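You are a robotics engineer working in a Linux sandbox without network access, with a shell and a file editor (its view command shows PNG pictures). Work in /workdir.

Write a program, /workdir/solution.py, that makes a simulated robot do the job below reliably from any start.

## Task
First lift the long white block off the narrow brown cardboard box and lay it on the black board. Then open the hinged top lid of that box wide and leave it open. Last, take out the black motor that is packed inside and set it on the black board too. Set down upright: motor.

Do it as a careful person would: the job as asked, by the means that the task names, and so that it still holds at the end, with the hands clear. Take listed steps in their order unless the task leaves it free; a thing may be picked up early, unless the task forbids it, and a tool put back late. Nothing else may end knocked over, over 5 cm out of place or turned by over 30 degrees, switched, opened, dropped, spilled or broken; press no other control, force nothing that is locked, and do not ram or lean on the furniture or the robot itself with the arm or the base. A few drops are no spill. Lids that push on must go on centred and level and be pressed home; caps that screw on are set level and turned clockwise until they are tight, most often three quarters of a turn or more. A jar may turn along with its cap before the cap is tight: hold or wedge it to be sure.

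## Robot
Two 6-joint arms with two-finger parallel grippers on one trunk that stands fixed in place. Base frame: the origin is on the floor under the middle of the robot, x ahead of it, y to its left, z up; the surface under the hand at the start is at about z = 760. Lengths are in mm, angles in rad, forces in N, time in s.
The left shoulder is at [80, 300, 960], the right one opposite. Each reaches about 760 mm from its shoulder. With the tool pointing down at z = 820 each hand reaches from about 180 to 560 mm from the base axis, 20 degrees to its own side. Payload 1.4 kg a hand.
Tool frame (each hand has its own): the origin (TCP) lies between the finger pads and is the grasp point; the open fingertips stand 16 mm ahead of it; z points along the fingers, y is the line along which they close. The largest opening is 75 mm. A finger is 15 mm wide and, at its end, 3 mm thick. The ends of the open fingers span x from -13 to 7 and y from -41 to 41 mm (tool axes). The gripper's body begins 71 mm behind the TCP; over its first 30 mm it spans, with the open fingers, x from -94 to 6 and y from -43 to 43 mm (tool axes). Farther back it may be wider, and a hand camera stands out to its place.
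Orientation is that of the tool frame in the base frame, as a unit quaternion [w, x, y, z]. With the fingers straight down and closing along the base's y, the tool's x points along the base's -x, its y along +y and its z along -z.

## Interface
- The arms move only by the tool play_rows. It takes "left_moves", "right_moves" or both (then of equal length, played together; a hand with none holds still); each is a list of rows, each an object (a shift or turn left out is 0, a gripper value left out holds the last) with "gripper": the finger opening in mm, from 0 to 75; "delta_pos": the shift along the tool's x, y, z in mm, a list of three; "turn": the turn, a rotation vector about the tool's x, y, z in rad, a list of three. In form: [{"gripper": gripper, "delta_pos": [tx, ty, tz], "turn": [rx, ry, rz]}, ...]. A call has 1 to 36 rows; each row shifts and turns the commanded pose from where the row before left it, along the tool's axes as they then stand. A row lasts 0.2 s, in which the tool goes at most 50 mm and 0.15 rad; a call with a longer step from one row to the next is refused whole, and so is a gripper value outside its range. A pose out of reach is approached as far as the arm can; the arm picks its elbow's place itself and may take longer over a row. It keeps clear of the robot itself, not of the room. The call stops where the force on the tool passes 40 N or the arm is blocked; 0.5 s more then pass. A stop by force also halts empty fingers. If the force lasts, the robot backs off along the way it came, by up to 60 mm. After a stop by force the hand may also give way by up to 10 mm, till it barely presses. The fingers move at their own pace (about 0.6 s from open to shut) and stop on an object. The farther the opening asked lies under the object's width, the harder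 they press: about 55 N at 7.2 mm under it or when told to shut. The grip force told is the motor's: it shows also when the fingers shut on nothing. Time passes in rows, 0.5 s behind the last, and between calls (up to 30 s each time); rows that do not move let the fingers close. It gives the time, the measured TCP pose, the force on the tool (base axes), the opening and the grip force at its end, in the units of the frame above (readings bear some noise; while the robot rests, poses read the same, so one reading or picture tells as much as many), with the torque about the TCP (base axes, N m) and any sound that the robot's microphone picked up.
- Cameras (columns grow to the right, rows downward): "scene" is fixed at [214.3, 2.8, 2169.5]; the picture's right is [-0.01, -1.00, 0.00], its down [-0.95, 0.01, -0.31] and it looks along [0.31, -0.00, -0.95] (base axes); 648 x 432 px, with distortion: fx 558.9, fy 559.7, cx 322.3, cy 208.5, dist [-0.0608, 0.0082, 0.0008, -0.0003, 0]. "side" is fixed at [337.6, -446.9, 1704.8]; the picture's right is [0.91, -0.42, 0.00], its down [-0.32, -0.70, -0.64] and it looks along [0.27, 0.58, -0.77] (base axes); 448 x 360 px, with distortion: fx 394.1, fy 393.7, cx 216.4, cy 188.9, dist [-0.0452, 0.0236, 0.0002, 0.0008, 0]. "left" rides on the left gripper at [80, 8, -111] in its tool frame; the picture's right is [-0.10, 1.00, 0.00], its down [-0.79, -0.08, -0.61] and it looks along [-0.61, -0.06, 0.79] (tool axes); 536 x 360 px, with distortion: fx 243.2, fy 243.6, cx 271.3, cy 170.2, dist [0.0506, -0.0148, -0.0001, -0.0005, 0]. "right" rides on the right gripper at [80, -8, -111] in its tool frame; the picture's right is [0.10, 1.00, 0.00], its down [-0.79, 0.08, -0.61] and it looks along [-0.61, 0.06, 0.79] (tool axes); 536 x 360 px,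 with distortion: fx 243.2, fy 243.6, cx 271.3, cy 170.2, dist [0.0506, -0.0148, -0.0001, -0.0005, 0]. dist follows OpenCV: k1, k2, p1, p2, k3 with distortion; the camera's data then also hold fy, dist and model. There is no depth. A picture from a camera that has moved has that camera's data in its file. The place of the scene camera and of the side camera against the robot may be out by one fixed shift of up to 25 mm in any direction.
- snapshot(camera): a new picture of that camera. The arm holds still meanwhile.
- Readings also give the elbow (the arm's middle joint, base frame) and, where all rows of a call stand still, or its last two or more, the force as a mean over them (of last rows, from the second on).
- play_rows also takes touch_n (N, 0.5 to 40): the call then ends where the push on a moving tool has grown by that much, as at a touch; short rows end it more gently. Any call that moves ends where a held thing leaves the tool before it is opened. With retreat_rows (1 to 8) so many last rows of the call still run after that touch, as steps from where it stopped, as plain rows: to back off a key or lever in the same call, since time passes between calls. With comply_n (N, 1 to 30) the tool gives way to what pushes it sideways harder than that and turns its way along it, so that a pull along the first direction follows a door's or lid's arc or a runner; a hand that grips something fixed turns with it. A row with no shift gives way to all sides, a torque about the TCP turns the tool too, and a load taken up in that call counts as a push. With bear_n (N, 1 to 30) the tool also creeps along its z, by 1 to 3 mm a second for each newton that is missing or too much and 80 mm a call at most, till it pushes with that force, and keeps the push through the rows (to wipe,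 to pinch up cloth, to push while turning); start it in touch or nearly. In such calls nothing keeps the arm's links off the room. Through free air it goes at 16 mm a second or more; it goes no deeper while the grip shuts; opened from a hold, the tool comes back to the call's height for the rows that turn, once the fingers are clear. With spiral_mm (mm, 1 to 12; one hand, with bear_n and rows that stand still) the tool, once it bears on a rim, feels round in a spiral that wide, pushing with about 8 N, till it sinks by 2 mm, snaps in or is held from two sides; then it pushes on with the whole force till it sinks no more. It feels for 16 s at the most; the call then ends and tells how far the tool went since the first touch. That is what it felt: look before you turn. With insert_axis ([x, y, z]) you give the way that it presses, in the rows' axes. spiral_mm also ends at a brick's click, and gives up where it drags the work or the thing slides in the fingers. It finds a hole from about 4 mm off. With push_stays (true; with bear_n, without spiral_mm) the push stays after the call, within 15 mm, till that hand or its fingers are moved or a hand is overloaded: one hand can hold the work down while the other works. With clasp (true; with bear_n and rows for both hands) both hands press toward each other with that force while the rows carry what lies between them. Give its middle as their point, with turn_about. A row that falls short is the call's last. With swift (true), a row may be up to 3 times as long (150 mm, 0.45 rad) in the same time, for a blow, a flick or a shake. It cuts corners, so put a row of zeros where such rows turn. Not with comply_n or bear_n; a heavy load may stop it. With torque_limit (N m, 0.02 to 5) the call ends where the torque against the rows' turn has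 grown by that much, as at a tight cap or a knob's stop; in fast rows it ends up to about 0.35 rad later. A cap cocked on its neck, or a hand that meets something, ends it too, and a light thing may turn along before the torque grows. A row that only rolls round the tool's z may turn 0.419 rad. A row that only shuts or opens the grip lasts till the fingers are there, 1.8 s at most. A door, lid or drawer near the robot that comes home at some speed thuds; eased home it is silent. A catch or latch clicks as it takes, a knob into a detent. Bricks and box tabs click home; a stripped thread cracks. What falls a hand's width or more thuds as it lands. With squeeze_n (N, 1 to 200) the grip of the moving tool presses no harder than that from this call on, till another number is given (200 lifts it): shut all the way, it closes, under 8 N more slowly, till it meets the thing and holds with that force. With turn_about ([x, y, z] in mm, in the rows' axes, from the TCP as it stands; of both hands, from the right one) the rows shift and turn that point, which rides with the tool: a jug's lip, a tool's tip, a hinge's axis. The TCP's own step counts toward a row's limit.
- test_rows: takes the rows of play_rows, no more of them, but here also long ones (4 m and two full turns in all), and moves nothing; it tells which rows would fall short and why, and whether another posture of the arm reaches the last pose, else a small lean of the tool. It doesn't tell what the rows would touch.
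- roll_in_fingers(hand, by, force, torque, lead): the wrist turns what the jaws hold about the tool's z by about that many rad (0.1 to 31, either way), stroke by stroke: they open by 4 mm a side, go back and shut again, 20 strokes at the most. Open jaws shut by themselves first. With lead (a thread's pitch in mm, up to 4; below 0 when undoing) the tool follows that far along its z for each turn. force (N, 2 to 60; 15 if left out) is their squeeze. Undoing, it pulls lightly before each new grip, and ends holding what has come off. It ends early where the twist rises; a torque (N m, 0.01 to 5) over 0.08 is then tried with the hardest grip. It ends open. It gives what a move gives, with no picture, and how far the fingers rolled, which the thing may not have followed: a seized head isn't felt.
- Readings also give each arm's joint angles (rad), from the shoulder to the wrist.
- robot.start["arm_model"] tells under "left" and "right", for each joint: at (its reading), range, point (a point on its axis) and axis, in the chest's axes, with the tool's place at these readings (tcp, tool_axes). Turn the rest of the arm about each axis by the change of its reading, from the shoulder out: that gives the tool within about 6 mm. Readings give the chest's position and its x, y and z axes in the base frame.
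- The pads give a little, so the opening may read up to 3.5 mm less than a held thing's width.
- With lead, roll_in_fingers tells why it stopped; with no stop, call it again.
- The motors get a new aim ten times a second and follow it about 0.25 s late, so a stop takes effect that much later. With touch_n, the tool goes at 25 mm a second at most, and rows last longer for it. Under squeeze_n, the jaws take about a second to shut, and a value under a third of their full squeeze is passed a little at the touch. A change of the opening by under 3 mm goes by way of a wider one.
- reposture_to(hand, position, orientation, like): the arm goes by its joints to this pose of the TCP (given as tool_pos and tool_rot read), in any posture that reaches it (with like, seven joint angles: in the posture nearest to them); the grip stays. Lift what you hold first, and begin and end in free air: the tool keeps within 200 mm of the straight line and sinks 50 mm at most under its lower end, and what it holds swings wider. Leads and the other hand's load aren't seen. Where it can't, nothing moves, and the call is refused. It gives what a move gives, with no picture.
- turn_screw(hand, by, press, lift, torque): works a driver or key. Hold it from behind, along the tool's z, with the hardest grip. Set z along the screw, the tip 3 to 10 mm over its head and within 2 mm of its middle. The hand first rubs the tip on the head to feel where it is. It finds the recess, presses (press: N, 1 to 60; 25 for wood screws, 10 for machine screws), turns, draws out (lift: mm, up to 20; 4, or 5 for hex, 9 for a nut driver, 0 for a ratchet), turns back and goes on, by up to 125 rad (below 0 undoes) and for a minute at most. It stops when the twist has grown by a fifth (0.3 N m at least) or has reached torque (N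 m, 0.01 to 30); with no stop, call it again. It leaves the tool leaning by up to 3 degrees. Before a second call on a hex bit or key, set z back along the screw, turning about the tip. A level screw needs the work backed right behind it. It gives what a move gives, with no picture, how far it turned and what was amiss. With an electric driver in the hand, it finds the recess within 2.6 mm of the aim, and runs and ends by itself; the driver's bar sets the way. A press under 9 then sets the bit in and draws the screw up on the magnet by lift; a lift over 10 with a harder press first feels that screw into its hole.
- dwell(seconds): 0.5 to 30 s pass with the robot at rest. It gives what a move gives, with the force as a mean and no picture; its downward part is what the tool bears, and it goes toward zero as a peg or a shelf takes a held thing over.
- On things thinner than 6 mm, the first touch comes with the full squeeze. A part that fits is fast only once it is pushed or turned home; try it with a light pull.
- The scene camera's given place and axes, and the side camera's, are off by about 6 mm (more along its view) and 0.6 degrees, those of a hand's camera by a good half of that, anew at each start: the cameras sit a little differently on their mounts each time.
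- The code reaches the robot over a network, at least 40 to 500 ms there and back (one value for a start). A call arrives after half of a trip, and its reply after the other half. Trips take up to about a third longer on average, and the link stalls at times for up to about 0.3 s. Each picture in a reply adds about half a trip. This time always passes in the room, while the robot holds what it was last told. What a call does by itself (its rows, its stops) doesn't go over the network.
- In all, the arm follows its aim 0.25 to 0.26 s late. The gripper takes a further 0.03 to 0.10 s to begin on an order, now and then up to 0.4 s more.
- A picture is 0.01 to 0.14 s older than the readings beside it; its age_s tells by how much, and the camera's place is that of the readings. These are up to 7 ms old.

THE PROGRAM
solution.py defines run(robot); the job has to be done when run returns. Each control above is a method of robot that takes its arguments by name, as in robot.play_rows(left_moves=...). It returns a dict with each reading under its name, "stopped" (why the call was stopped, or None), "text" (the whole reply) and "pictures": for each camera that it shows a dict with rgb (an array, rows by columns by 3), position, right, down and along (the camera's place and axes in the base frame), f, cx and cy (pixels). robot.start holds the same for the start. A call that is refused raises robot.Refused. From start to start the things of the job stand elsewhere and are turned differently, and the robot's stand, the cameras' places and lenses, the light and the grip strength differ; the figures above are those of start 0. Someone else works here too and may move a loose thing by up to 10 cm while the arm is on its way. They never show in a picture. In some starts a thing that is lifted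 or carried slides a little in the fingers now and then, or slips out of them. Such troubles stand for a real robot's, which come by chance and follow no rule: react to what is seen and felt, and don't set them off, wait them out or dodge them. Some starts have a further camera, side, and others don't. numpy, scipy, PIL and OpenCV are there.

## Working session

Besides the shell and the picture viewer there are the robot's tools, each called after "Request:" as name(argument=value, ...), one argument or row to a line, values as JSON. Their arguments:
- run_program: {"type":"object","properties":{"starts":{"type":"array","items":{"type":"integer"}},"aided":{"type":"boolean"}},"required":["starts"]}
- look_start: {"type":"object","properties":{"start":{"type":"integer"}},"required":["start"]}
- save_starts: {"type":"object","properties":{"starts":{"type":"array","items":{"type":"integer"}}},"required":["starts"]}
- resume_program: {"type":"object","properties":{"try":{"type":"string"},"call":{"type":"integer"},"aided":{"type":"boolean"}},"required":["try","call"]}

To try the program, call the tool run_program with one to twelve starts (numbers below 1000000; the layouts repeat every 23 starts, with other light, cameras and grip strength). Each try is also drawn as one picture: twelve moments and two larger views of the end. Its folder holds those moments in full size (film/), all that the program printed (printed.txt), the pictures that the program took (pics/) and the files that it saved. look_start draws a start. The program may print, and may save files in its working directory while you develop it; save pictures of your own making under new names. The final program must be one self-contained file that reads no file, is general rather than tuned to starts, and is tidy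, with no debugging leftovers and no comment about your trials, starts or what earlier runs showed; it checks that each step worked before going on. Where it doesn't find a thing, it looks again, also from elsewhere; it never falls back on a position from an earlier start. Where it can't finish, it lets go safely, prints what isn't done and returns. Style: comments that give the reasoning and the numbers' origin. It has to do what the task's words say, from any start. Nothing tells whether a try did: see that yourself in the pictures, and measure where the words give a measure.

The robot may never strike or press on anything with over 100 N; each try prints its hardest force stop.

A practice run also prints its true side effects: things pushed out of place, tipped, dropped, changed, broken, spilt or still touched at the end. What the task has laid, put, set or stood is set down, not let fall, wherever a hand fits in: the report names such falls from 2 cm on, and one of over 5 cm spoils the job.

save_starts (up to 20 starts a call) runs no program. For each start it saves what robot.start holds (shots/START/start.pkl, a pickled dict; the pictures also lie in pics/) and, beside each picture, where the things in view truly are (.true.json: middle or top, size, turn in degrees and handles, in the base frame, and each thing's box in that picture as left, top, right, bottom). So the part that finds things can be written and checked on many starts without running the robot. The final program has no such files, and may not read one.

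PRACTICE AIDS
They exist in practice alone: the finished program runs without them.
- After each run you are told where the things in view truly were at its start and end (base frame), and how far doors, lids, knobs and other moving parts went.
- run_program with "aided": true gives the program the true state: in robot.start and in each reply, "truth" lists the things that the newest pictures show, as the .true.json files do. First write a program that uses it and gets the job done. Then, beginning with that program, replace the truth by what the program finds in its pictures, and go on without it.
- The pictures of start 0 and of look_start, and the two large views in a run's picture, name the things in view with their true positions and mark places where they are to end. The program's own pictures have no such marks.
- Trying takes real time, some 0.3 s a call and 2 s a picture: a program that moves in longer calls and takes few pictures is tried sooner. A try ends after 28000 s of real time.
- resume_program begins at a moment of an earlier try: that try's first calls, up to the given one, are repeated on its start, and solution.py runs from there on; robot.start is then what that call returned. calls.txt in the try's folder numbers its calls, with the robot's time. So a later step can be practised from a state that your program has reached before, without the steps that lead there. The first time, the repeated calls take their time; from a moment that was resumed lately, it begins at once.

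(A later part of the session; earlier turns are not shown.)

```bash
cd /workdir && ls && wc -l p0_head.py p1_vision.py p2_arm.py p3_job.py dbg.py && cat p0_head.py p1_vision.py
```

```text
build.sh
calib2.py
calib_fingers.py
cam.py
data.py
dbg.py
devbase.py
devvis.py
e1.py
e2.py
e3.py
e4.py
e5.py
e6.py
e7.py
e8.py
e9.py
kin.py
mk.sh
mont.py
off.py
p0_head.py
p1_vision.py
p2_arm.py
p3_job.py
pics
runs
shots
solution.py
start0
summ.py
t1.py
t10.py
t11.py
t2.py
t3.py
t4.py
t5.py
t6.py
t7.py
t8.py
t9.py
tool_list.py
v
vis.py
x1.py
   64 p0_head.py
  243 p1_vision.py
  149 p2_arm.py
  506 p3_job.py
   59 dbg.py
 1021 total
"""Block off the box and on to the board, lid wide open, motor out and on to the board.

The left arm does all of it. The fixed camera tells roughly where box and board are. The hand
camera then fits the outline of each thing just before it is touched, because the arm's readings
are some millimetres and degrees out while lid and shaft leave only two or three millimetres.

Lengths are in mm and angles in degrees. The pose of a thing is (x, y, z of its foot, yaw), in
the base frame as the arm reads it.
"""
from collections import namedtuple

import cv2
import numpy as np
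from scipy.ndimage import map_coordinates
from scipy.optimize import least_squares
from scipy.spatial import cKDTree
from scipy.spatial.transform import Rotation

# Sizes of the things (length, width, height).
BOX = (196, 71, 113)            # walls only; the lid is hinged at the far end
CARD = 2                        # thickness of the lid
FLAP = 16                       # tuck flap under the lid's free end
BLOCK = (118, 24, 16)
BOARD = (378, 312, 17)
MOTOR = (42, 42, 47)            # body only
BOSS, SHAFT = 2, 20             # how far these stand out of the motor's bright plate
BOX_FLOOR = 3
TABLE = 760                     # from the robot's data; the hand camera corrects it

TIP = np.array([6.5, 0, 16])    # the point of the wedge-shaped fingers, in the tool frame
WIDE = 75                       # largest opening
UP = np.array([0, 0, 1.0])


class Unfinished(Exception):
    """A step can't be completed."""


def spin(vector):
    return Rotation.from_rotvec(np.radians(vector)).as_matrix()


def turn(axis, angle):
    return spin(angle * np.eye(3)['xyz'.index(axis)])


def at(pose, points):
    """Points of a thing's own frame in the base frame."""
    return pose[:3] + np.asarray(points, float) @ turn('z', pose[3]).T


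def within(pose, points):
    """Points of the base frame in a thing's own frame."""
    return (np.asarray(points, float) - pose[:3]) @ turn('z', pose[3])


def wrap(angle, period):
    return (angle + period / 2) % period - period / 2


def ramp(value, low, high):
    return np.clip((value - low) / (high - low), 0, 1)


# ---------------------------------------------------------------------------- pictures

class View:
    """A picture and the pose of its camera. A correction of its tilt turns it about pivot."""

    def __init__(self, picture, place, axes, pivot=None):
        self.rgb = picture['rgb'].astype(np.float32)
        self.focal = np.array([picture['f'], picture.get('fy', picture['f'])])
        self.centre = np.array([picture['cx'], picture['cy']])
        self.dist = picture.get('dist', np.zeros(5))
        self.place, self.axes = place, axes
        self.pivot = place if pivot is None else pivot
        self.clear = np.zeros(self.rgb.shape[:2], np.uint8)
        self.clear[3:-3, 3:-3] = 1

    def pixel(self, points):
        local = (points - self.place) @ self.axes
        # The limits keep points far outside the picture from folding back into it.
        depth = np.maximum(local[..., 2], 1)
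        x, y = (np.clip(local[..., i] / depth, -1.6, 1.6) for i in (0, 1))
        k1, k2, p1, p2, k3 = self.dist
        r = np.minimum(x * x + y * y, 2.5)
        gain = 1 + r * (k1 + r * (k2 + r * k3))
        bent = [x * gain + 2 * p1 * x * y + p2 * (r + 2 * x * x),
                y * gain + 2 * p2 * x * y + p1 * (r + 2 * y * y)]
        return np.stack(bent, -1) * self.focal + self.centre

    def hide(self, corners, margin=4):
        """Leave out what a convex body with these corners covers."""
        hull = cv2.convexHull(np.int32(self.pixel(corners)))
        cv2.fillConvexPoly(self.clear, hull, 0)
        cv2.polylines(self.clear, [hull], True, 0, 2 * margin)

    def straighten(self, change):
        self.place = self.pivot + spin(change) @ (self.place - self.pivot)
        self.axes = spin(change) @ self.axes

    def shows(self, pixels):
        return sample(self.clear, pixels, 0) > 0


def sample(image, pixels, order=1):
    return map_coordinates(image, [pixels[..., 1], pixels[..., 0]], order=order, mode='nearest')


# Each material gives two maps. The first says from 0 to 1 how likely a pixel is of it and guides
# the search; the second is linear in the colours, so that an edge lies where it changes fastest.
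# Typical colours: card (240, 205, 155), table (50, 38, 30), board (62, 65, 65), white is neutral.

def card(rgb):
    r, g, b = rgb.transpose(2, 0, 1)
    return ramp(g, 70, 110) * (0.5 + 0.5 * ramp(r - b, 15, 40)), (r + g) / 2 - 0.2 * b


def white(rgb):
    r, g, b = rgb.transpose(2, 0, 1)
    return ramp(b / (r + 1), 0.72, 0.94) * ramp(b, 85, 125), b - 0.6 * r


def slate(rgb):
    r, g, b = cv2.GaussianBlur(rgb, (0, 0), 1).transpose(2, 0, 1)
    likely = ramp((g + b - 2 * r) / (2 * g + 1), -0.3, 0.25) * ramp(g, 28, 45) * ramp(g, 140, 110)
    return likely, 100 * likely


# An edge runs from a to b and has the thing on the side opposite to out. With the normals of its
# two faces given, it counts only where it is part of the silhouette. A slit is a thin dark line.
Edge = namedtuple('Edge', 'a b out count faces slit', defaults=((UP, -UP), False))


class Outline:
    """Points along the edges of a thing, in its own frame, and what the thing is made of.

    A search begins by comparing places span mm inside and outside; that must fit into the thing.
    """

    def __init__(self, material, edges, span=15):
        self.material, self.span = material, span
        self.edge = np.repeat(np.arange(len(edges)), [e.count for e in edges])
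        a, b, self.out, _, self.faces, slit = (np.array(v, float)[self.edge] for v in zip(*edges))
        self.slit = slit > 0
        # The last 4 % at either end are left out, as corners are rounded.
        share = np.concatenate([(np.arange(e.count) + 0.5) / e.count for e in edges])
        self.points = a + (b - a) * (0.04 + 0.92 * share)[:, None]
        self.along = (b - a) / np.linalg.norm(b - a, axis=1, keepdims=True)


def top_edges(size, counts, corner=0):
    """The four edges of a cuboid's top."""
    x, y, z = size[0] / 2, size[1] / 2, size[2]
    edges = []
    for s in (1, -1):
        edges.append(Edge((corner - x, s * y, z), (x - corner, s * y, z), (0, s, 0), counts[0]))
        edges.append(Edge((s * x, corner - y, z), (s * x, y - corner, z), (s, 0, 0), counts[1]))
    return edges


def silhouette_edges(size, spacing):
    """The twelve edges of a cuboid."""
    half, edges = np.diag(size) / 2, []
    for i in range(3):
        j, k = (i + 1) % 3, (i + 2) % 3
        for s, t in ((1, 1), (1, -1), (-1, 1), (-1, -1)):
            middle = half[2] + s * half[j] + t * half[k]
            faces = s * np.eye(3)[j], t * np.eye(3)[k]
            edges.append(Edge(middle - half[i], middle + half[i], sum(faces),
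                              round(size[i] / spacing), faces))
    return edges


def sleeve_edges(size):
    """Where the block's white skin ends: at its silhouette, or 2 mm down a dark end that shows."""
    edges = [edge for edge in silhouette_edges(size, 7) if edge.out[2] > 0 or not edge.out[0]]
    for s in (1, -1):
        x, y, z = s * size[0] / 2, size[1] / 2, size[2] - 2
        edges.append(Edge((x, -y, z), (x, y, z), -UP, 6, ((s, 0, 0), (0, 0, 0))))
    return edges


def on_lid(angle, radius, side=0.0, under=0.0):
    """A point of the lid, in the box's frame; radius counts from the hinge."""
    hinge = np.array([BOX[0] / 2, 0, BOX[2] + CARD / 2])
    return hinge + turn('y', angle) @ [-radius, side, -under]


# A slit shows between the front wall and the shut lid, 2.5 mm behind the wall's outer face.
LID_LENGTH = BOX[0] - 2.5
SLIT = Edge(on_lid(0, LID_LENGTH, -32, 0.5), on_lid(0, LID_LENGTH, 32, 0.5), (-1, 0, 0), 14,
            slit=True)
SHUT_BOX = Outline(card, silhouette_edges((*BOX[:2], BOX[2] + CARD), 8) + [SLIT])
# With the lid up, the top of the far wall no longer stands against the background.
OPEN_BOX = Outline(card, [e for e in silhouette_edges(BOX, 8) if tuple(e.out) != (1, 0, 1)])
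BOARD_TOP = Outline(slate, top_edges(BOARD, (24, 20)), span=30)
BLOCK_SIDES = Outline(white, sleeve_edges(BLOCK), span=10)
MOTOR_TOP = Outline(white, top_edges(MOTOR, (10, 10), corner=5), span=10)


def project(view, outline, state):
    """Pixels of an outline's points, their outward normals and which of them can be seen.

    A state is a pose and two more angles that correct the view's tilt; many may be given at once.
    """
    tilt = spin(state[..., [4, 5, 3]] * [1, 1, 0])
    axes = tilt @ spin(state[..., 3:4] * UP)
    origin = view.pivot + np.einsum('...ij,...j->...i', tilt, state[..., :3] - view.pivot)
    pixels, ahead, outside = (
        view.pixel(origin[..., None, :] + (outline.points + shift) @ axes.swapaxes(-1, -2))
        for shift in (0, outline.along, outline.out))
    normals = (ahead - pixels)[..., ::-1] * [-1, 1]
    normals *= np.sign(((outside - pixels) * normals).sum(-1, keepdims=True))
    normals /= np.linalg.norm(normals, axis=-1, keepdims=True) + 1e-9
    eye = np.einsum('...i,...ij->...j', view.place - origin, axes)[..., None, :] - outline.points
    facing = np.einsum('...ni,nki->...nk', eye, outline.faces) > 0
    return pixels, normals, facing[..., 0] != facing[..., 1]


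def slopes(view, outline, state, scale):
    """How many pixels each point moves across its edge when a value changes by its scale."""
    pixels, normals, _ = project(view, outline, state + np.vstack([0 * scale, np.diag(scale) / 100]))
    return ((pixels[1:] - pixels[0]) * normals[0]).sum(-1).T * 100


def search(view, outline, guess, spread, count=5000):
    """The state within guess +- spread whose outline best parts the material from the rest.

    The best of many drawn states are varied round by round, each time by about as many pixels as
    that round's span, over which the contrast across the edges is taken.
    """
    likely = outline.material(view.rgb)[0]
    random = np.random.default_rng(0)
    states = guess + random.uniform(-1, 1, (count, 6)) * spread
    first = outline.span * view.focal[0] / np.linalg.norm(guess[:3] - view.place)
    for span in np.geomspace(max(first, 4), 2.5, 6):
        soft = cv2.GaussianBlur(likely, (0, 0), span / 2.5)
        scores = []
        for part in np.array_split(states, len(states) // 500):
            pixels, normals, rim = project(view, outline, part)
            rim &= ~outline.slit
            inner, outer = (sample(soft, pixels + s * span * normals, 0) for s in (-1, 1))
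            # A hidden point speaks neither for a state nor against it.
            contrast = np.where(view.shows(pixels), inner - outer, 0.1)
            scores.append((contrast * rim).sum(1) / rim.sum(1))
        best = states[np.argsort(-np.concatenate(scores))[:40]]
        moves = slopes(view, outline, best[0], spread) / span
        scatter = np.linalg.inv(4 * moves.T @ moves / len(moves) + 8 * np.eye(6))
        varied = best[random.integers(0, len(best), 1000)]
        varied = varied + random.multivariate_normal(np.zeros(6), scatter, 1000) * spread
        states = np.vstack([best, np.clip(varied, guess - spread, guess + spread)])
    return best[0]


def find_edges(image, pixels, normals, slit, reach):
    """How far along each normal the clearest edge lies, within reach pixels, and its contrast."""
    offsets = np.arange(-reach - 3, reach + 3.01, 0.25)
    lines = pixels[:, None] + normals[:, None] * offsets[:, None]
    across = normals[:, None, ::-1] * [-1, 1]
    profile = sum(sample(image, lines + k * across) for k in (-1.5, 0, 1.5)) / 3
    step = profile[:, 8:-16] - profile[:, 16:-8]
    dip = np.minimum(profile[:, :-24], profile[:, 24:]) - profile[:, 12:-12]
    contrast, offsets = np.where(slit[:, None], dip, step), offsets[12:-12]
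    peak = (contrast * (1 - 0.4 * (offsets / reach) ** 2)).argmax(1)
    top = contrast[np.arange(len(peak)), peak]
    weight = np.maximum(contrast - 0.6 * top[:, None], 0)
    weight *= np.abs(offsets - offsets[peak, None]) <= 1.5
    return weight @ offsets / (weight.sum(1) + 1e-9), top


# found tells for each point whether it lies on an edge, seen whether it is in view at all.
class Fit(namedtuple('Fit', 'pose tilt found seen')):
    def share(self):
        """The share of the outline that was found; a few points in view prove little."""
        return self.found.sum() / max(self.seen.sum(), 20)


def refine(view, outline, state, guess, spread, reaches):
    """Draw the outline on to the picture's edges. guess +- spread holds what they leave open."""
    image = outline.material(view.rgb)[1]
    for reach in reaches:
        pixels, normals, rim = project(view, outline, state)
        gaps, contrast = find_edges(image, pixels, normals, outline.slit, reach)
        seen = rim & view.shows(pixels)
        # A contrast of 9 is about three times the cameras' grain.
        clear = seen & (contrast > 9) & view.shows(pixels + normals * gaps[:, None])
        moves = slopes(view, outline, state, spread)
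        # Reweighted least squares: points far from the others' verdict lose their say.
        width, step = max(0.6, reach / 4), np.zeros(6)
        for loose in (8, 4, 2, 1, 1, 1):
            weight = clear / (1 + ((gaps - moves @ step) / (loose * width)) ** 2) / width ** 2
            step = np.linalg.solve(moves.T * weight @ moves + 2 * np.eye(6),
                                   moves.T @ (weight * gaps) + 2 * (guess - state) / spread)
        state = state + step * spread
    return Fit(state[:4], state[4:], clear & (np.abs(gaps - moves @ step) < 1.5), seen)


def locate(view, outline, pose, spread, wide=False):
    """Fit an outline near a pose; spread is for x, y, z, yaw and tilt. If wide, search first."""
    guess, spread = np.r_[pose, 0, 0], np.r_[spread, spread[-1]].astype(float)
    if wide:
        state = search(view, outline, guess, spread)
        return refine(view, outline, state, guess, spread, (5, 4, 3, 2, 2))
    return refine(view, outline, guess, guess, spread, (14, 8, 5, 3, 2, 2))
```

```bash
cd /workdir && cat p2_arm.py dbg.py
```

```text
# ---------------------------------------------------------------------------- the arm

def attitude(yaw, lean):
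    """Tool axes for fingers that point down, then lean forward by lean toward yaw."""
    return turn('z', yaw) @ turn('y', -lean) @ np.diag([-1.0, 1, -1])


def gripper_parts(opening):
    """Corners of the two fingers and the body, in the tool frame, from their outline on camera."""
    finger = np.array([(7, 0, 16), (7, 3, 16), (0, 0, 16), (-13, 0, -2), (-62, 0, -62), (7, 7, -18),
                       (7, 25, -56), (7, 25, -68), (7, 0, -68), (-40, 25, -68)], float)
    finger[:, 1] += opening / 2
    body = np.array([(x, y, z) for x in (7, -60) for y in (-46, 46) for z in (-62, -110)], float)
    return finger, finger * [1, -1, 1], body


def find_mount(picture, place, axes, opening):
    """The hand camera's true place and axes in the tool frame, or None if the fingers don't fit.

    It sits up to 8 mm from its given place. Against a light background four points of the dark
    fingers stand out: both tips, and the outermost corner of each finger's root.
    """
    marks = np.array([(6.5, 1.5, 16), (6.5, -1.5, 16), (5, 23.3, -67.2), (6.4, -24.5, -59.2)])
    marks[:, 1] += np.sign(marks[:, 1]) * opening / 2
    view = View(picture, place, axes)
    grey = cv2.GaussianBlur(view.rgb.mean(2), (0, 0), 0.6)
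    zoom, found = 4, []
    # For each: the way it sticks out, half the window that an 8 mm shift needs, and a percentile
    # of that window which is sure to be background.
    windows = ((0, -1), 22, 50), ((0, -1), 22, 50), ((1, -0.1), 45, 70), ((-1, -0.1), 45, 70)
    for pixel, (way, half, light) in zip(view.pixel(marks), windows):
        left, top = np.maximum(np.int32(pixel) - half, 0)
        window = cv2.resize(grey[top:top + 2 * half, left:left + 2 * half], None, fx=zoom, fy=zoom,
                            interpolation=cv2.INTER_CUBIC)
        dark = np.uint8(window <= np.percentile(window, [2, light]).mean())
        _, labels, stats, _ = cv2.connectedComponentsWithStats(dark)
        finger = np.argwhere(labels == 1 + stats[1:, cv2.CC_STAT_AREA].argmax())[:, ::-1]
        finger = (finger + 0.5) / zoom - 0.5 + [left, top]
        found.append(finger[finger @ way > (finger @ way).max() - 0.6].mean(0))

    def misfit(change):
        view.place, view.axes = place + change[:3], spin(change[3:]) @ axes
        # The third corner is blunt and says little about its row. The last two terms weigh the
        # given mount (6 mm, 0.35 degrees) against marks that are good to half a pixel.
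        gaps = (view.pixel(marks) - found).ravel() * [1, 1, 1, 1, 1, 0.15, 1, 1]
        return np.r_[gaps, change[:3] / 12, change[3:] / 0.7]

    best = least_squares(misfit, np.zeros(6)).x
    return (view.place, view.axes) if np.abs(misfit(best)).max() < 1.8 else None


class Arm:
    """The left arm, steered by the point midway between its fingertips."""

    def __init__(self, robot):
        self.robot, self.reading = robot, robot.start
        # How the hand is truly turned against its reading; this stays much the same in the tool
        # frame from pose to pose, so the pictures of the box can measure it.
        self.twist = np.eye(3)
        picture = robot.start['pictures']['left']
        self.mount = ((picture['position'] - self.tcp) @ self.axes,
                      self.axes.T @ camera_axes(picture))
        self.model = {key: np.array(value) for key, value in robot.start['arm_model']['left'].items()
                      if key in ('at', 'range', 'point', 'axis', 'tcp', 'tool_axes')}
        self.chest = np.array(robot.start['chest position'])
        self.shoulder = self.chest + self.model['point'][0]

    @property
    def tcp(self):
        return np.array(self.reading['left_tool_pos'])

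    @property
    def axes(self):
        return tool_axes(self.reading['left_tool_rot']) @ self.twist

    @property
    def tip(self):
        return self.tcp + self.axes @ TIP

    @property
    def opening(self):
        return self.reading['left_opening']

    def reaches(self, tip, axes):
        """Whether the arm's model gets there with every joint 0.06 rad short of its stops."""
        model = self.model
        free = np.nonzero(np.ptp(model['range'], axis=1) > 0.2)[0]
        low, high = (model['range'][free] + [0.06, -0.06]).T

        def miss(angles):
            turns = Rotation.from_rotvec(model['axis'][free] * (angles - model['at'][free])[:, None])
            place, frame = model['tcp'], model['tool_axes'].T @ self.twist
            for point, matrix in zip(model['point'][free][::-1], turns.as_matrix()[::-1]):
                place, frame = point + matrix @ (place - point), matrix @ frame
            return np.r_[self.chest + place + frame @ TIP - tip, 200 * (frame - axes).ravel()]

        first = np.clip(model['at'][free], low + 0.01, high - 0.01)
        return least_squares(miss, first, bounds=(low, high), ftol=1e-3, max_nfev=25).cost < 0.5

    def play(self, rows, **options):
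        self.reading = self.robot.play_rows(left_moves=rows, **options)
        return not self.reading['stopped']

    def move(self, tip, axes=None, pace=30, opening=None):
        """Go straight there at pace mm a row. False if the call was stopped.

        The rows count from the measured pose, so each move also makes up for what the soft joints
        left over from the last.
        """
        start = self.axes
        axes = start if axes is None else axes
        shift = tip - axes @ TIP - self.tcp
        swing = Rotation.from_matrix(self.twist @ start.T @ axes @ self.twist.T).as_rotvec()
        count = int(np.ceil(max(np.linalg.norm(shift) / pace, np.linalg.norm(swing) / 0.11, 1)))
        rows = []
        for i in range(count):
            frame = start @ self.twist.T @ spin(np.degrees(swing) * i / count)
            rows.append({'delta_pos': (shift @ frame / count).tolist(),
                         'turn': (swing / count).tolist()})
        if opening is not None:
            rows[0]['gripper'] = opening
        return all(self.play(rows[i:i + 36]) for i in range(0, count, 36))

    def grip(self, opening, squeeze=200):
        self.play([{'gripper': opening}], squeeze_n=squeeze)

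    def view(self):
        picture = self.robot.snapshot(camera='left')['pictures']['left']
        place, axes = self.mount
        view = View(picture, self.tcp + self.axes @ place, self.axes @ axes, self.tcp)
        for part in gripper_parts(self.opening):
            view.hide(self.tcp + part @ self.axes.T)
        return view

    def straighten(self, change):
        """Take over that the hand is truly turned by this much more, about the base's axes."""
        self.twist = self.twist @ self.axes.T @ spin(change) @ self.axes


def tool_axes(quaternion):
    return Rotation.from_quat(np.roll(quaternion, -1)).as_matrix()


def camera_axes(picture):
    """The given axes are rounded; this makes them square again."""
    u, _, v = np.linalg.svd(np.array([picture['right'], picture['down'], picture['along']]).T)
    return u @ v




# ===== development only =====
import pickle,sys,traceback
np.set_printoptions(precision=1,suppress=True,linewidth=220)
_log=open('log.txt','w');_n=[0];_cur={}
def L(*a): print(*a,file=_log,flush=True)
def _tr(r):
    out=[]
    for t in r.get('truth',[]):
        n=t['name']
        if n=='cardboard box lid': out.append(f"lid {t['now']}")
        if n=='cardboard box': out.append(f"box {t['centre']} {t['yaw']} {t['tilt']}")
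        if n=='black board': out.append(f"board {t['centre'][:2]} {t['yaw']}")
        if 'motor' in n: out.append(f"motor {t['centre']} {t.get('yaw')} {t.get('tilt')}")
        if n=='white block': out.append(f"block {t['centre']} top {t.get('top_z')}")
    return ' | '.join(out).replace('.0','').replace(', ',',')
_play=Arm.play
def play(s,rows,**o):
    r=_play(s,rows,**o);a=s.axes
    L('   t%.0f'%s.reading['time'],sys._getframe(1).f_code.co_name.replace('<genexpr>','mv'),len(rows),'tip',s.tip,'aim',_cur.get('aim'),'lean %.0f'%np.degrees(np.arccos(-a[2,2])),'F',np.round(s.reading['left_ft_force']).astype(int),'op',s.opening,s.reading['stopped'] or '',s.reading['text'][s.reading['text'].find('sound'):][:80] if 'sound' in s.reading['text'] else '')
    _cur['aim']=None
    return r
Arm.play=play
_move=Arm.move
def move(s,tip,*a,**k): _cur['aim']=tip;return _move(s,tip,*a,**k)
Arm.move=move
_view=Arm.view
def view(s):
    rob=s.robot;got={}
    class P:
        def snapshot(_,**k): got['r']=rob.snapshot(**k);return got['r']
    s.robot=P();v=_view(s);s.robot=rob;_n[0]+=1;v.n=_n[0]
    pickle.dump(dict(picture=got['r']['pictures']['left'],place=v.place,axes=v.axes,pivot=v.pivot,clear=v.clear,truth=got['r'].get('truth'),tip=s.tip,tool=s.axes,box=_cur['job'].box,board=_cur['job'].board),open('view%03d.pkl'%v.n,'wb'))
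    L('  view',v.n,_tr(got['r']));return v
Arm.view=view
_locate=locate
def locate(view,outline,pose,spread,wide=False):
    f=_locate(view,outline,pose,spread,wide);name=[k for k,v in globals().items() if v is outline]
    L('     fit',name[:1],'W' if wide else '',f.pose,f.tilt,'%.2f'%f.share(),f.seen.sum())
    if not hasattr(view,'n'): _n[0]+=1;view.n=_n[0]
    if not hasattr(view,'im'): view.im=np.ascontiguousarray(view.rgb[:,:,::-1].astype(np.uint8))
    for q,a,g in zip(project(view,outline,np.r_[f.pose,f.tilt])[0],f.seen,f.found):
        if a: cv2.circle(view.im,tuple(np.int32(q*16)),14,(0,200,0) if g else (0,0,255),-1,cv2.LINE_AA,4)
    cv2.imwrite('ov%03d%s.jpg'%(view.n,'_left' if view.im.shape[1]==536 else ''),view.im)
    return f
def _wrap(name):
    fn=getattr(Job,name)
    def w(s,*a,**k):
        _cur['job']=s
        L('>',name,*[x.name if isinstance(x,Thing) else x for x in a if isinstance(x,(Thing,int,float))])
        try: r=fn(s,*a,**k)
        except Exception as e:
            L('< EXC',name,repr(e));raise
        if not isinstance(r,View): L('<',name,r)
        return r
    setattr(Job,name,w)
for _m in 'survey calibrate align_with_box find pick put choose_spot touch_down rests_on_board gape lid_angle pinch_lid raise_lid push_lid open_lid transfer hunt stand_up'.split():
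    if hasattr(Job,_m): _wrap(_m)
```

```bash
cd /workdir && cat p3_job.py
```

```text
# ---------------------------------------------------------------------------- the job

# hold: where the fingertips go, in the thing's own frame. ready: the opening on the way there.
# widths: what the opening may read when it is held (the pads give by up to 3.5 mm).
Thing = namedtuple('Thing', 'name outline size hold ready widths squeeze lean')
# The block is soft foam: 8 N hold it and dent it by about 3 mm, 30 N would halve its width.
THE_BLOCK = Thing('block', BLOCK_SIDES, BLOCK, (0, 0, 3), 50, (7, 28), 8, 28)
# The fingers are too thick to pass between the motor's body and the walls, so they take its 5 mm
# shaft, as low as the boss allows.
THE_MOTOR = Thing('motor', MOTOR_TOP, (*MOTOR[:2], MOTOR[2] + SHAFT), (0, 0, MOTOR[2] + BOSS + 1.5),
                  14, (2, 7), 200, 22)

# Spreads of a fit (x, y, z, yaw, tilt). From pose to pose the readings' error changes by about
# STEADY; somebody may also have moved the thing by 100 mm.
STEADY = (5, 5, 4, 1.5, 1.2)
MOVED = (115, 115, 4, 40, 1.2)
SURE = 0.6                      # share of an outline that must be found

PINCH = 177                     # radius from the hinge at which the lid is pinched
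AJAR = 28                       # the pinch holds to about 40 degrees
LID_WIDE = 130                  # its stop is at 150


def corners(size):
    return np.array([(x, y, z) for x in (-0.5, 0.5) for y in (-0.5, 0.5) for z in (0, 1)]) * size


def grid(size, step):
    """Points all over a rectangle, its edges included."""
    xs, ys = (np.linspace(-side / 2, side / 2, int(side / step) + 1) for side in size[:2])
    return np.array([(x, y, 0) for x in xs for y in ys])


class Job:
    def __init__(self, robot):
        self.robot, self.arm = robot, Arm(robot)
        self.box = self.board = None
        self.lid = 0
        self.taken = np.zeros((0, 3))   # what lies on the board, in the board's frame
        self.hold = None                # tip and axes of the hand in the frame of what it holds

    # ------------------------------------------------------------------------ getting about

    def bearing(self, point):
        x, y, _ = point - self.arm.shoulder
        return np.degrees(np.arctan2(y, x))

    def least_lean(self, tips, yaw, lean):
        """Far places are reached only with the fingers leaning forward.

        Beyond 44 degrees the camera would come within 40 mm of the fingertips' level.
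        """
        while not all(self.arm.reaches(tip, attitude(yaw, lean)) for tip in tips):
            lean += 2
            if lean > 44:
                raise Unfinished('it is out of reach')
        return attitude(yaw, lean)

    def drawn_in(self, tip, axes):
        """The nearest point toward the robot that the arm reaches."""
        for back in range(0, 300, 12):
            if self.arm.reaches(tip - [back, 0, 0], axes):
                return tip - [back, 0, 0]
        raise Unfinished('it is out of reach')

    def travel(self, tip, axes, opening=None):
        """Take the empty hand there over the top of everything on the table."""
        arm, clear = self.arm, TABLE + BOX[2] + 60
        if arm.tip[2] < clear - 15:
            arm.move(self.drawn_in(np.r_[arm.tip[:2], clear], arm.axes))
        if tip[2] < clear - 15 and np.linalg.norm((tip - arm.tip)[:2]) > 40:
            arm.move(self.drawn_in(np.r_[tip[:2], clear], axes), axes, 40, opening)
        if not arm.move(self.drawn_in(tip, axes), axes, 40, opening):
            raise Unfinished('the arm was stopped on its way')

    # ------------------------------------------------------------------------ finding things

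    def fixed_views(self):
        for camera in ('scene', 'side'):
            if camera in self.robot.start['pictures']:
                picture = self.robot.snapshot(camera=camera)['pictures'][camera]
                yield View(picture, np.array(picture['position']), camera_axes(picture))

    def find_box_and_board(self):
        """Both from one fixed camera, so that they share its error of up to 25 mm."""
        for _ in range(3):
            for view in self.fixed_views():
                # The spreads cover what the left arm can reach.
                box = locate(view, SHUT_BOX, [540, 200, TABLE, 0], (200, 250, 0.1, 90, 0.01), True)
                board = locate(view, BOARD_TOP, [500, 0, TABLE, 0], (200, 300, 0.1, 90, 0.01), True)
                # The box's shaded sides are lost against the table, so less is asked of it.
                if box.share() > 0.4 and board.share() > SURE:
                    self.box, self.board = box.pose, board.pose
                    view.hide(at(self.box, corners(BOX)))
                    self.note_taken(view)
                    return
            # The arm may be in the way: swing it outward.
            self.travel(self.arm.shoulder + turn('z', 35) @ (self.arm.tip - self.arm.shoulder),
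                        turn('z', 35) @ self.arm.axes)
        raise Unfinished('the box and the board were not found')

    def calibrate(self):
        """Find the hand camera's mount, with the fingers held up against wall and ceiling."""
        arm = self.arm
        for yaw, lean in ((0, 88), (15, 80), (-15, 95), (30, 88)):
            # In front of the shoulder, high enough for the camera, which now hangs below the hand.
            self.travel(arm.shoulder + turn('z', yaw) @ [430, 0, 160], attitude(yaw, lean), WIDE)
            picture = self.robot.snapshot(camera='left')['pictures']['left']
            mount = find_mount(picture, *arm.mount, arm.opening)
            if mount:
                arm.mount = mount
                return
        raise Unfinished('the hand camera does not see its own fingers')

    def face_box(self, back=0, side=0):
        """From here the hand camera sees the whole box below the open fingers."""
        tip = at(self.box, [-115 - back, side, 235 + back / 2])
        self.travel(tip, attitude(self.box[3], 16), WIDE)

    def align_with_box(self):
        """Tie the fixed camera's findings to the arm's readings, and measure the hand's twist."""
        arm = self.arm
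        for back, side in ((0, 0), (40, 25), (40, -25)):
            self.face_box(back, side)
            # The fixed camera is out by up to 25 mm and the hand by up to 6 degrees.
            fit = locate(arm.view(), SHUT_BOX, self.box, (50, 50, 12, 10, 7), True)
            if fit.share() > SURE:
                break
        else:
            return False
        if fit.found[SHUT_BOX.slit].mean() < 0.5:
            raise Unfinished('the lid does not open at the near end of the box')
        # The box stands level and the fixed camera has its yaw to a degree, so whatever else the
        # fit shows is the hand's doing.
        arm.straighten(-np.r_[fit.tilt, 0])
        error = self.box[3] - fit.pose[3]
        arm.straighten(error * UP)
        shift = np.r_[arm.tcp + turn('z', error) @ (fit.pose[:3] - arm.tcp) - self.box[:3], 0]
        self.box, self.board = self.box + shift, self.board + shift
        return True

    def survey(self):
        # The idle right hand starts beside the board, where the left one needs room.
        step = np.array([-10, -35, 20]) @ tool_axes(self.robot.start['right_tool_rot'])
        self.robot.play_rows(right_moves=[{'delta_pos': step.tolist()}] * 6)
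        self.find_box_and_board()
        self.calibrate()
        for _ in range(3):
            if self.align_with_box():
                return
            self.travel(self.arm.shoulder + [330, 60, 60], attitude(10, 10))
            self.taken = self.taken[:0]
            self.find_box_and_board()
        raise Unfinished('the hand camera did not find the box')

    def see_box(self, view, spread=STEADY):
        """Bring the box's pose and the hand's twist up to date. False if it isn't there."""
        fit = locate(view, OPEN_BOX if self.lid else SHUT_BOX, self.box, spread, spread is MOVED)
        if fit.share() < SURE:
            return False
        self.box = fit.pose
        for seer in (view, self.arm):
            seer.straighten(-np.r_[fit.tilt, 0])
        return True

    def view_of_box(self):
        """Stand before the box, wherever it is by now, and return the view."""
        for back, side in ((0, 0), (0, 0), (50, 40), (50, -40), (0, 0), (0, 0)):
            self.face_box(back, side)
            view, before = self.arm.view(), self.box
            if self.see_box(view) or self.see_box(view, MOVED):
                if not back and np.linalg.norm(self.box - before) < 15:
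                    return view
        raise Unfinished('the box was lost from sight')

    def note_taken(self, view):
        """All that may lie on the board is light; the board itself stays under 110."""
        points = grid(np.subtract(BOARD, 24), 5) + BOARD[2] * UP
        pixels = view.pixel(at(self.board, points))
        light = view.shows(pixels) & (sample(view.rgb[..., 1], pixels) > 135)
        self.taken = np.vstack([self.taken, points[light]])

    def see_board(self, view):
        """Follow the board if it has been moved; the view must already leave out what is held."""
        view.hide(at(self.box, corners(BOX)))
        pose = np.r_[self.board[:2], self.box[2], self.board[3]]
        fit = locate(view, BOARD_TOP, pose, (8, 8, 4, 2, 2))
        if fit.share() < 0.75:
            other = locate(view, BOARD_TOP, pose, (115, 115, 6, 40, 3), True)
            fit = max(fit, other, key=lambda f: f.found.sum() * f.share())
        if fit.share() < SURE:
            return False
        self.board = fit.pose
        self.note_taken(view)
        return True

    def on_board(self, thing, pose):
        local = within(self.board, at(pose, corners(thing.size)))
        return (np.abs(local[:, :2]) < np.divide(BOARD[:2], 2)).all()

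    def see(self, thing, view, pose, reach=None):
        """The thing's pose if it is near the given one, or within reach (x, y) of it; else None."""
        # The motor's machined plate tells its distance to half a millimetre; the block's doesn't.
        level = 3 if thing is THE_MOTOR else 0.3
        if reach is None:
            fit = locate(view, thing.outline, pose, (6, 6, level, 4, 0.3))
        else:
            fit = locate(view, thing.outline, pose, (*reach, level, 90, 0.3), True)
        return fit.pose if fit.share() > SURE else None

    def find(self, thing):
        """Look in or on the box first, then over the table and the board."""
        view = self.view_of_box()
        level = BOX[2] + CARD if thing is THE_BLOCK else BOX_FLOOR
        pose = self.see(thing, view, self.box + [0, 0, level, 0], (110, 60))
        if pose is not None:
            return pose
        raise Unfinished(f'the {thing.name} was not found')

    # ------------------------------------------------------------------------ picking up

    def grasp_axes(self, thing, pose):
        """Along the block, or along the box for the round shaft."""
        yaw = self.box[3]
        if thing is THE_BLOCK:
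            yaw += wrap(pose[3] - yaw, 180)
        tip = at(pose, thing.hold)
        return self.least_lean([tip, tip + 35 * UP], yaw, thing.lean)

    def pick(self, thing, pose):
        """Close in on the thing, looking again after every move, and grip it."""
        arm = self.arm
        axes = self.grasp_axes(thing, pose)
        back = -axes[:, 2] * [1, 1, 0] / np.hypot(*axes[:2, 2])
        above = thing.size[2] - thing.hold[2] + 8
        first = at(pose, thing.hold) + 30 * back
        first[2] = max(first[2] + above, self.box[2] + BOX[2]) + 35
        self.travel(first, axes, thing.ready)
        # Each stage: height over the grip, and how near the tips must be before going on.
        for height, near in ((None, 0), (above, 2), (0, 2)):
            for _ in range(5):
                if height is not None and not arm.move(at(pose, thing.hold) + height * UP, axes, 12):
                    return None
                view, before, table = arm.view(), pose, self.box[2]
                self.see_box(view)
                pose = self.see(thing, view, before + [0, 0, self.box[2] - table, 0])
                if pose is None or np.linalg.norm((pose - before)[:3]) > 15:
                    return None
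                if height is None:
                    axes = self.grasp_axes(thing, pose)
                    break
                if np.abs(within(pose, arm.tip - height * UP) - thing.hold).max() < near:
                    break
        self.hold = within(pose, arm.tip), turn('z', -pose[3]) @ arm.axes
        arm.grip(0, thing.squeeze)
        return pose if self.holds(thing) else None

    def holds(self, thing):
        return thing.widths[0] < self.arm.opening < thing.widths[1]

    # ------------------------------------------------------------------------ setting down

    def hand_at(self, pose, hold=None):
        """Tip and axes of the hand that holds a thing at this pose."""
        tip, axes = hold or self.hold
        return at(pose, tip), turn('z', pose[3]) @ axes

    def room(self, thing, places, yaw, hold):
        """How much room a thing and the hand that holds it have at these places on the board."""
        # The fingers open beside the block; the motor's own body covers them.
        size = thing.size[0], max(thing.size[1], thing.ready + 10)
        foot = places[:, None] + grid(size, 12) @ turn('z', yaw).T
        local = within(self.board, foot)
        room = (np.divide(BOARD[:2], 2) - np.abs(local[..., :2])).min((1, 2))
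        if len(self.taken):
            apart = cKDTree(self.taken[:, :2]).query(local[..., :2], distance_upper_bound=80)[0]
            room = np.minimum(room, apart.min(1) + 10)
        # Hand and camera keep to the board's side of the box, so they can come straight down.
        tip, axes = self.hand_at(np.r_[0, 0, 0, yaw], hold)
        bulk = np.array([(x, y, z) for x, y, z in ((-100, 50, -90), (0, 65, -80), (100, 35, -150))])
        hand = tip + np.vstack([bulk, bulk * [1, -1, 1]]) @ axes.T
        beside = within(self.box, places[:, None] + hand)[..., 1] * self.board_side()
        return np.minimum(room, beside.min(1) - BOX[1] / 2 + 10)

    def board_side(self):
        return np.sign(within(self.box, self.board[:3])[1])

    def choose_spot(self, thing, hold):
        """A pose on the board with room all round, and near the box, to keep the carry short."""
        places = at(self.board, grid(BOARD, 12) + BOARD[2] * UP)
        heading = np.degrees(np.arctan2(hold[1][1, 2], hold[1][0, 2]))
        spots = []
        for swing in (-40, -20, 0, 20):
            yaw = self.box[3] + swing - heading
            room = self.room(thing, places, yaw, hold)
            score = np.minimum(room, 45) - 0.05 * np.linalg.norm(places - self.box[:3], axis=1)
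            spots += [(s - 0.05 * abs(swing), np.r_[place, yaw])
                      for s, place in zip(score[room > 12], places[room > 12])]
        farthest = np.inf
        for _, spot in sorted(spots, key=lambda entry: -entry[0]):
            tip, axes = self.hand_at(spot, hold)
            distance = np.hypot(*(tip - self.arm.shoulder)[:2])
            if distance < farthest:
                if self.arm.reaches(tip + 45 * UP, axes):
                    return spot
                farthest = distance - 5
        raise Unfinished(f'there is no room for the {thing.name} on the board')

    def carry(self, thing, pose, pace=20):
        """Move what is held to a pose, or as near as the arm reaches. False if it slipped out."""
        tip, axes = self.hand_at(pose)
        moved = self.arm.move(self.drawn_in(tip, axes), axes, pace)
        if self.holds(thing) and not moved:
            raise Unfinished(f'the arm was stopped while it carried the {thing.name}')
        return self.holds(thing)

    def held_pose(self):
        tip, axes = self.hold
        yaw = Rotation.from_matrix(self.arm.axes @ axes.T).as_euler('zyx', degrees=True)[0]
        return np.r_[self.arm.tip - turn('z', yaw) @ tip, yaw]

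    def put(self, thing, pose):
        """Carry the thing from pose to the board and set it down. Returns where, or None."""
        arm = self.arm
        spot = self.choose_spot(thing, self.hold)
        # 25 mm over the rim, as the arm sags under a load; then sideways until clear of the box.
        high = self.box[2] + BOX[2] + 25
        for _ in range(3):
            if self.held_pose()[2] > high - 8:
                break
            if not self.carry(thing, np.r_[pose[:2], high, pose[3]], 12):
                return None
        beside = within(self.box, self.held_pose()[:3]) * [1, 0, 0]
        beside[1] = within(self.box, spot[:3])[1]
        if not self.carry(thing, np.r_[at(self.box, beside)[:2], high, spot[3]]):
            return None
        for _ in range(6):
            view = arm.view()
            view.hide(at(self.held_pose(), corners(thing.size)), 14)
            self.see_board(view)
            if self.room(thing, spot[None, :3], spot[3], self.hold)[0] < 8:
                spot = self.choose_spot(thing, self.hold)
            miss = self.held_pose()[:3] - spot[:3]
            if np.hypot(*miss[:2]) < 8 and miss[2] < 45:
                break
            if not self.carry(thing, spot + [0, 0, 30, 0]):
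                return None
        if not (self.carry(thing, spot + [0, 0, 12, 0], 8) and self.touch_down(thing, spot[2])):
            return None
        landed = np.r_[self.held_pose()[:2], spot[2], self.held_pose()[3]]
        self.let_go(thing)
        return landed

    def touch_down(self, thing, level):
        """Lower until the hand no longer follows. False if the thing slipped out.

        The joints' friction hides a light touch from the force reading. But the arm is soft, about
        0.7 N/mm, so 3 mm steps press gently, and two of them without effect mean that it stands.
        Well above the expected level, where a sticking joint is the likelier cause, it takes four.
        """
        arm = self.arm
        heights = [arm.tip[2]]
        while self.holds(thing) and len(heights) < 30:
            arm.move(arm.tip - 3 * UP)
            heights.append(arm.tip[2])
            steps = 2 if self.held_pose()[2] < level + 7 else 4
            if len(heights) > steps and heights[-1 - steps] - heights[-1] < 0.7 * steps:
                return self.holds(thing)
        return False

    def let_go(self, thing):
        arm = self.arm
        arm.grip(max(thing.ready, 30))
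        arm.move(self.drawn_in(arm.tip + 60 * UP, arm.axes), pace=15)
        self.hold = None

    def rests_on_board(self, thing, pose):
        """Look from above and behind. The motor's plate shows at this level only if it stands."""
        for back in (45, 90):
            yaw = self.box[3] - 15
            self.travel(pose[:3] + turn('z', yaw) @ [-back, 0, 110 + back], attitude(yaw, 14), WIDE)
            view = self.arm.view()
            seen = self.see(thing, view, pose, (25, 25))
            self.see_board(view)
            if seen is not None:
                return self.on_board(thing, seen)
        return False

    def transfer(self, thing):
        for _ in range(6):
            pose = self.pick(thing, self.find(thing))
            landed = None if pose is None else self.put(thing, pose)
            if landed is None:
                self.let_go(thing)
            elif self.rests_on_board(thing, landed):
                return landed
        raise Unfinished(f'the {thing.name} could not be set on the board')

    # ------------------------------------------------------------------------ the lid

    def gape(self, view):
        """How far the lid is open, up to AJAR: the dark mouth ends at the flap's lower edge.

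        Under 5 degrees the flap is still behind the front wall and the lid counts as shut.
        """
        for angle in range(7, AJAR):
            points = [on_lid(angle, LID_LENGTH, side, FLAP) for side in (-24, -12, 0, 12, 24)]
            if sample(view.rgb[..., 1], view.pixel(at(self.box, points))).min() > 115:
                return angle if angle > 7 else 0
        return AJAR

    def lid_angle(self):
        """A lid that leans back is told by its two sides, whose spacing depends on the angle."""
        view = self.view_of_box()
        image, shares = card(view.rgb)[1], {}
        for angle in range(100, 155, 5):
            sides = Outline(card, [Edge(on_lid(angle, 40, s * BOX[1] / 2),
                                        on_lid(angle, LID_LENGTH, s * BOX[1] / 2), (0, s, 0), 30)
                                   for s in (1, -1)])
            pixels, normals, _ = project(view, sides, np.r_[self.box, 0, 0])
            gaps, contrast = find_edges(image, pixels, normals, sides.slit, 4)
            seen = view.shows(pixels).reshape(2, -1).all(0)
            agree = np.exp(-gaps.reshape(2, -1).sum(0) ** 2 / 2) * (contrast > 9).reshape(2, -1).all(0)
            shares[angle] = agree[seen].sum() / max(seen.sum(), 8)
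        best = max(shares, key=shares.get)
        gape = self.gape(view)
        return best if shares[best] > 0.4 and gape > 12 else gape

    def pinch_lid(self, depth):
        """Take the lid by its two side edges, with the tips depth mm under its top."""
        arm, axes = self.arm, attitude(self.box[3], 22)
        goal = on_lid(self.lid, PINCH) + (CARD / 2 - depth) * UP
        # The open fingers pass the box by only 2 mm a side, so they are centred before they go
        # down. The joints are precise while they keep their direction, so the goal is met from above.
        for height in (25, 8, 0):
            for _ in range(6):
                aim = goal + height * UP
                aim[2] = min(aim[2], within(self.box, arm.tip)[2]) if height else aim[2]
                if not arm.move(at(self.box, aim), axes, 25 if height > 10 else 6):
                    return False
                if not self.see_box(arm.view()) and not self.lid:
                    return False
                axes = attitude(self.box[3], 22)
                miss = within(self.box, arm.tip) - goal - height * UP
                if height > 10 or abs(miss[0]) < 4 and abs(miss[1]) < 1 and miss[2] < (3 if height else 0.6):
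                    break
        # 5 N holds the lid without denting the card.
        arm.grip(0, 5)
        return abs(arm.opening - BOX[1]) < 5

    def raise_lid(self, depth):
        """The lid has no lip, so it is pinched and swung up until fingers fit under it."""
        arm = self.arm
        if self.pinch_lid(depth):
            axes, first = attitude(self.box[3], 22), self.lid
            for angle in (first + 12, AJAR):
                arm.move(at(self.box, on_lid(angle, PINCH)), axes, 8)
                if arm.opening < BOX[1] - 5:
                    break
                if not self.gape(arm.view()):
                    # The fingers have the walls too and are lifting the box: put it back.
                    arm.move(at(self.box, on_lid(first, PINCH)), axes, 5)
                    break
        arm.grip(WIDE)
        arm.move(arm.tip + turn('z', self.box[3]) @ [-45, 0, 30], pace=15)

    def push_lid(self):
        """Swing the lid over from below with the shut fingers, held nearly level."""
        arm, yaw = self.arm, self.box[3]
        front = at(self.box, on_lid(17, BOX[0] + 35))
        arm.grip(0)
        arm.move(front + turn('z', yaw) @ [-20, 0, 50], attitude(yaw, 85), 40)
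        # The lid rides about 5 degrees ahead of the tips and so ends just short of its stop. The
        # tips slide toward the hinge to stay in reach, and the fingers dip at the end to keep the
        # camera, which hangs below them, 40 mm over the rim.
        for angle in (17, 19, 30, 45, 60, 75, 90, 105, 120, 130, 140):
            radius = np.interp(angle, (17, 19, 30, 105, 140), (BOX[0] + 35, 165, 165, 142, 112))
            lean = np.interp(angle, (90, 140), (85, 70))
            if not arm.move(at(self.box, on_lid(angle, radius)), attitude(yaw, lean), 15):
                break
        arm.move(at(self.box, [20, 0, 240]), attitude(yaw, 60), 30, WIDE)

    def open_lid(self):
        self.view_of_box()
        # Should a pinch fail, the next ones go a little deeper or shallower.
        for depth in (3, 4, 2, 5, 3, 2, 4):
            if self.lid < AJAR - 5:
                self.raise_lid(depth)
            else:
                self.push_lid()
            self.lid = 1
            self.lid = self.lid_angle()
            if self.lid >= LID_WIDE:
                return
        raise Unfinished('the lid could not be opened wide')


def run(robot):
    job = Job(robot)
    try:
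        job.survey()
        job.transfer(THE_BLOCK)
        job.open_lid()
        job.transfer(THE_MOTOR)
    except Unfinished as reason:
        print('Not done:', reason)
```

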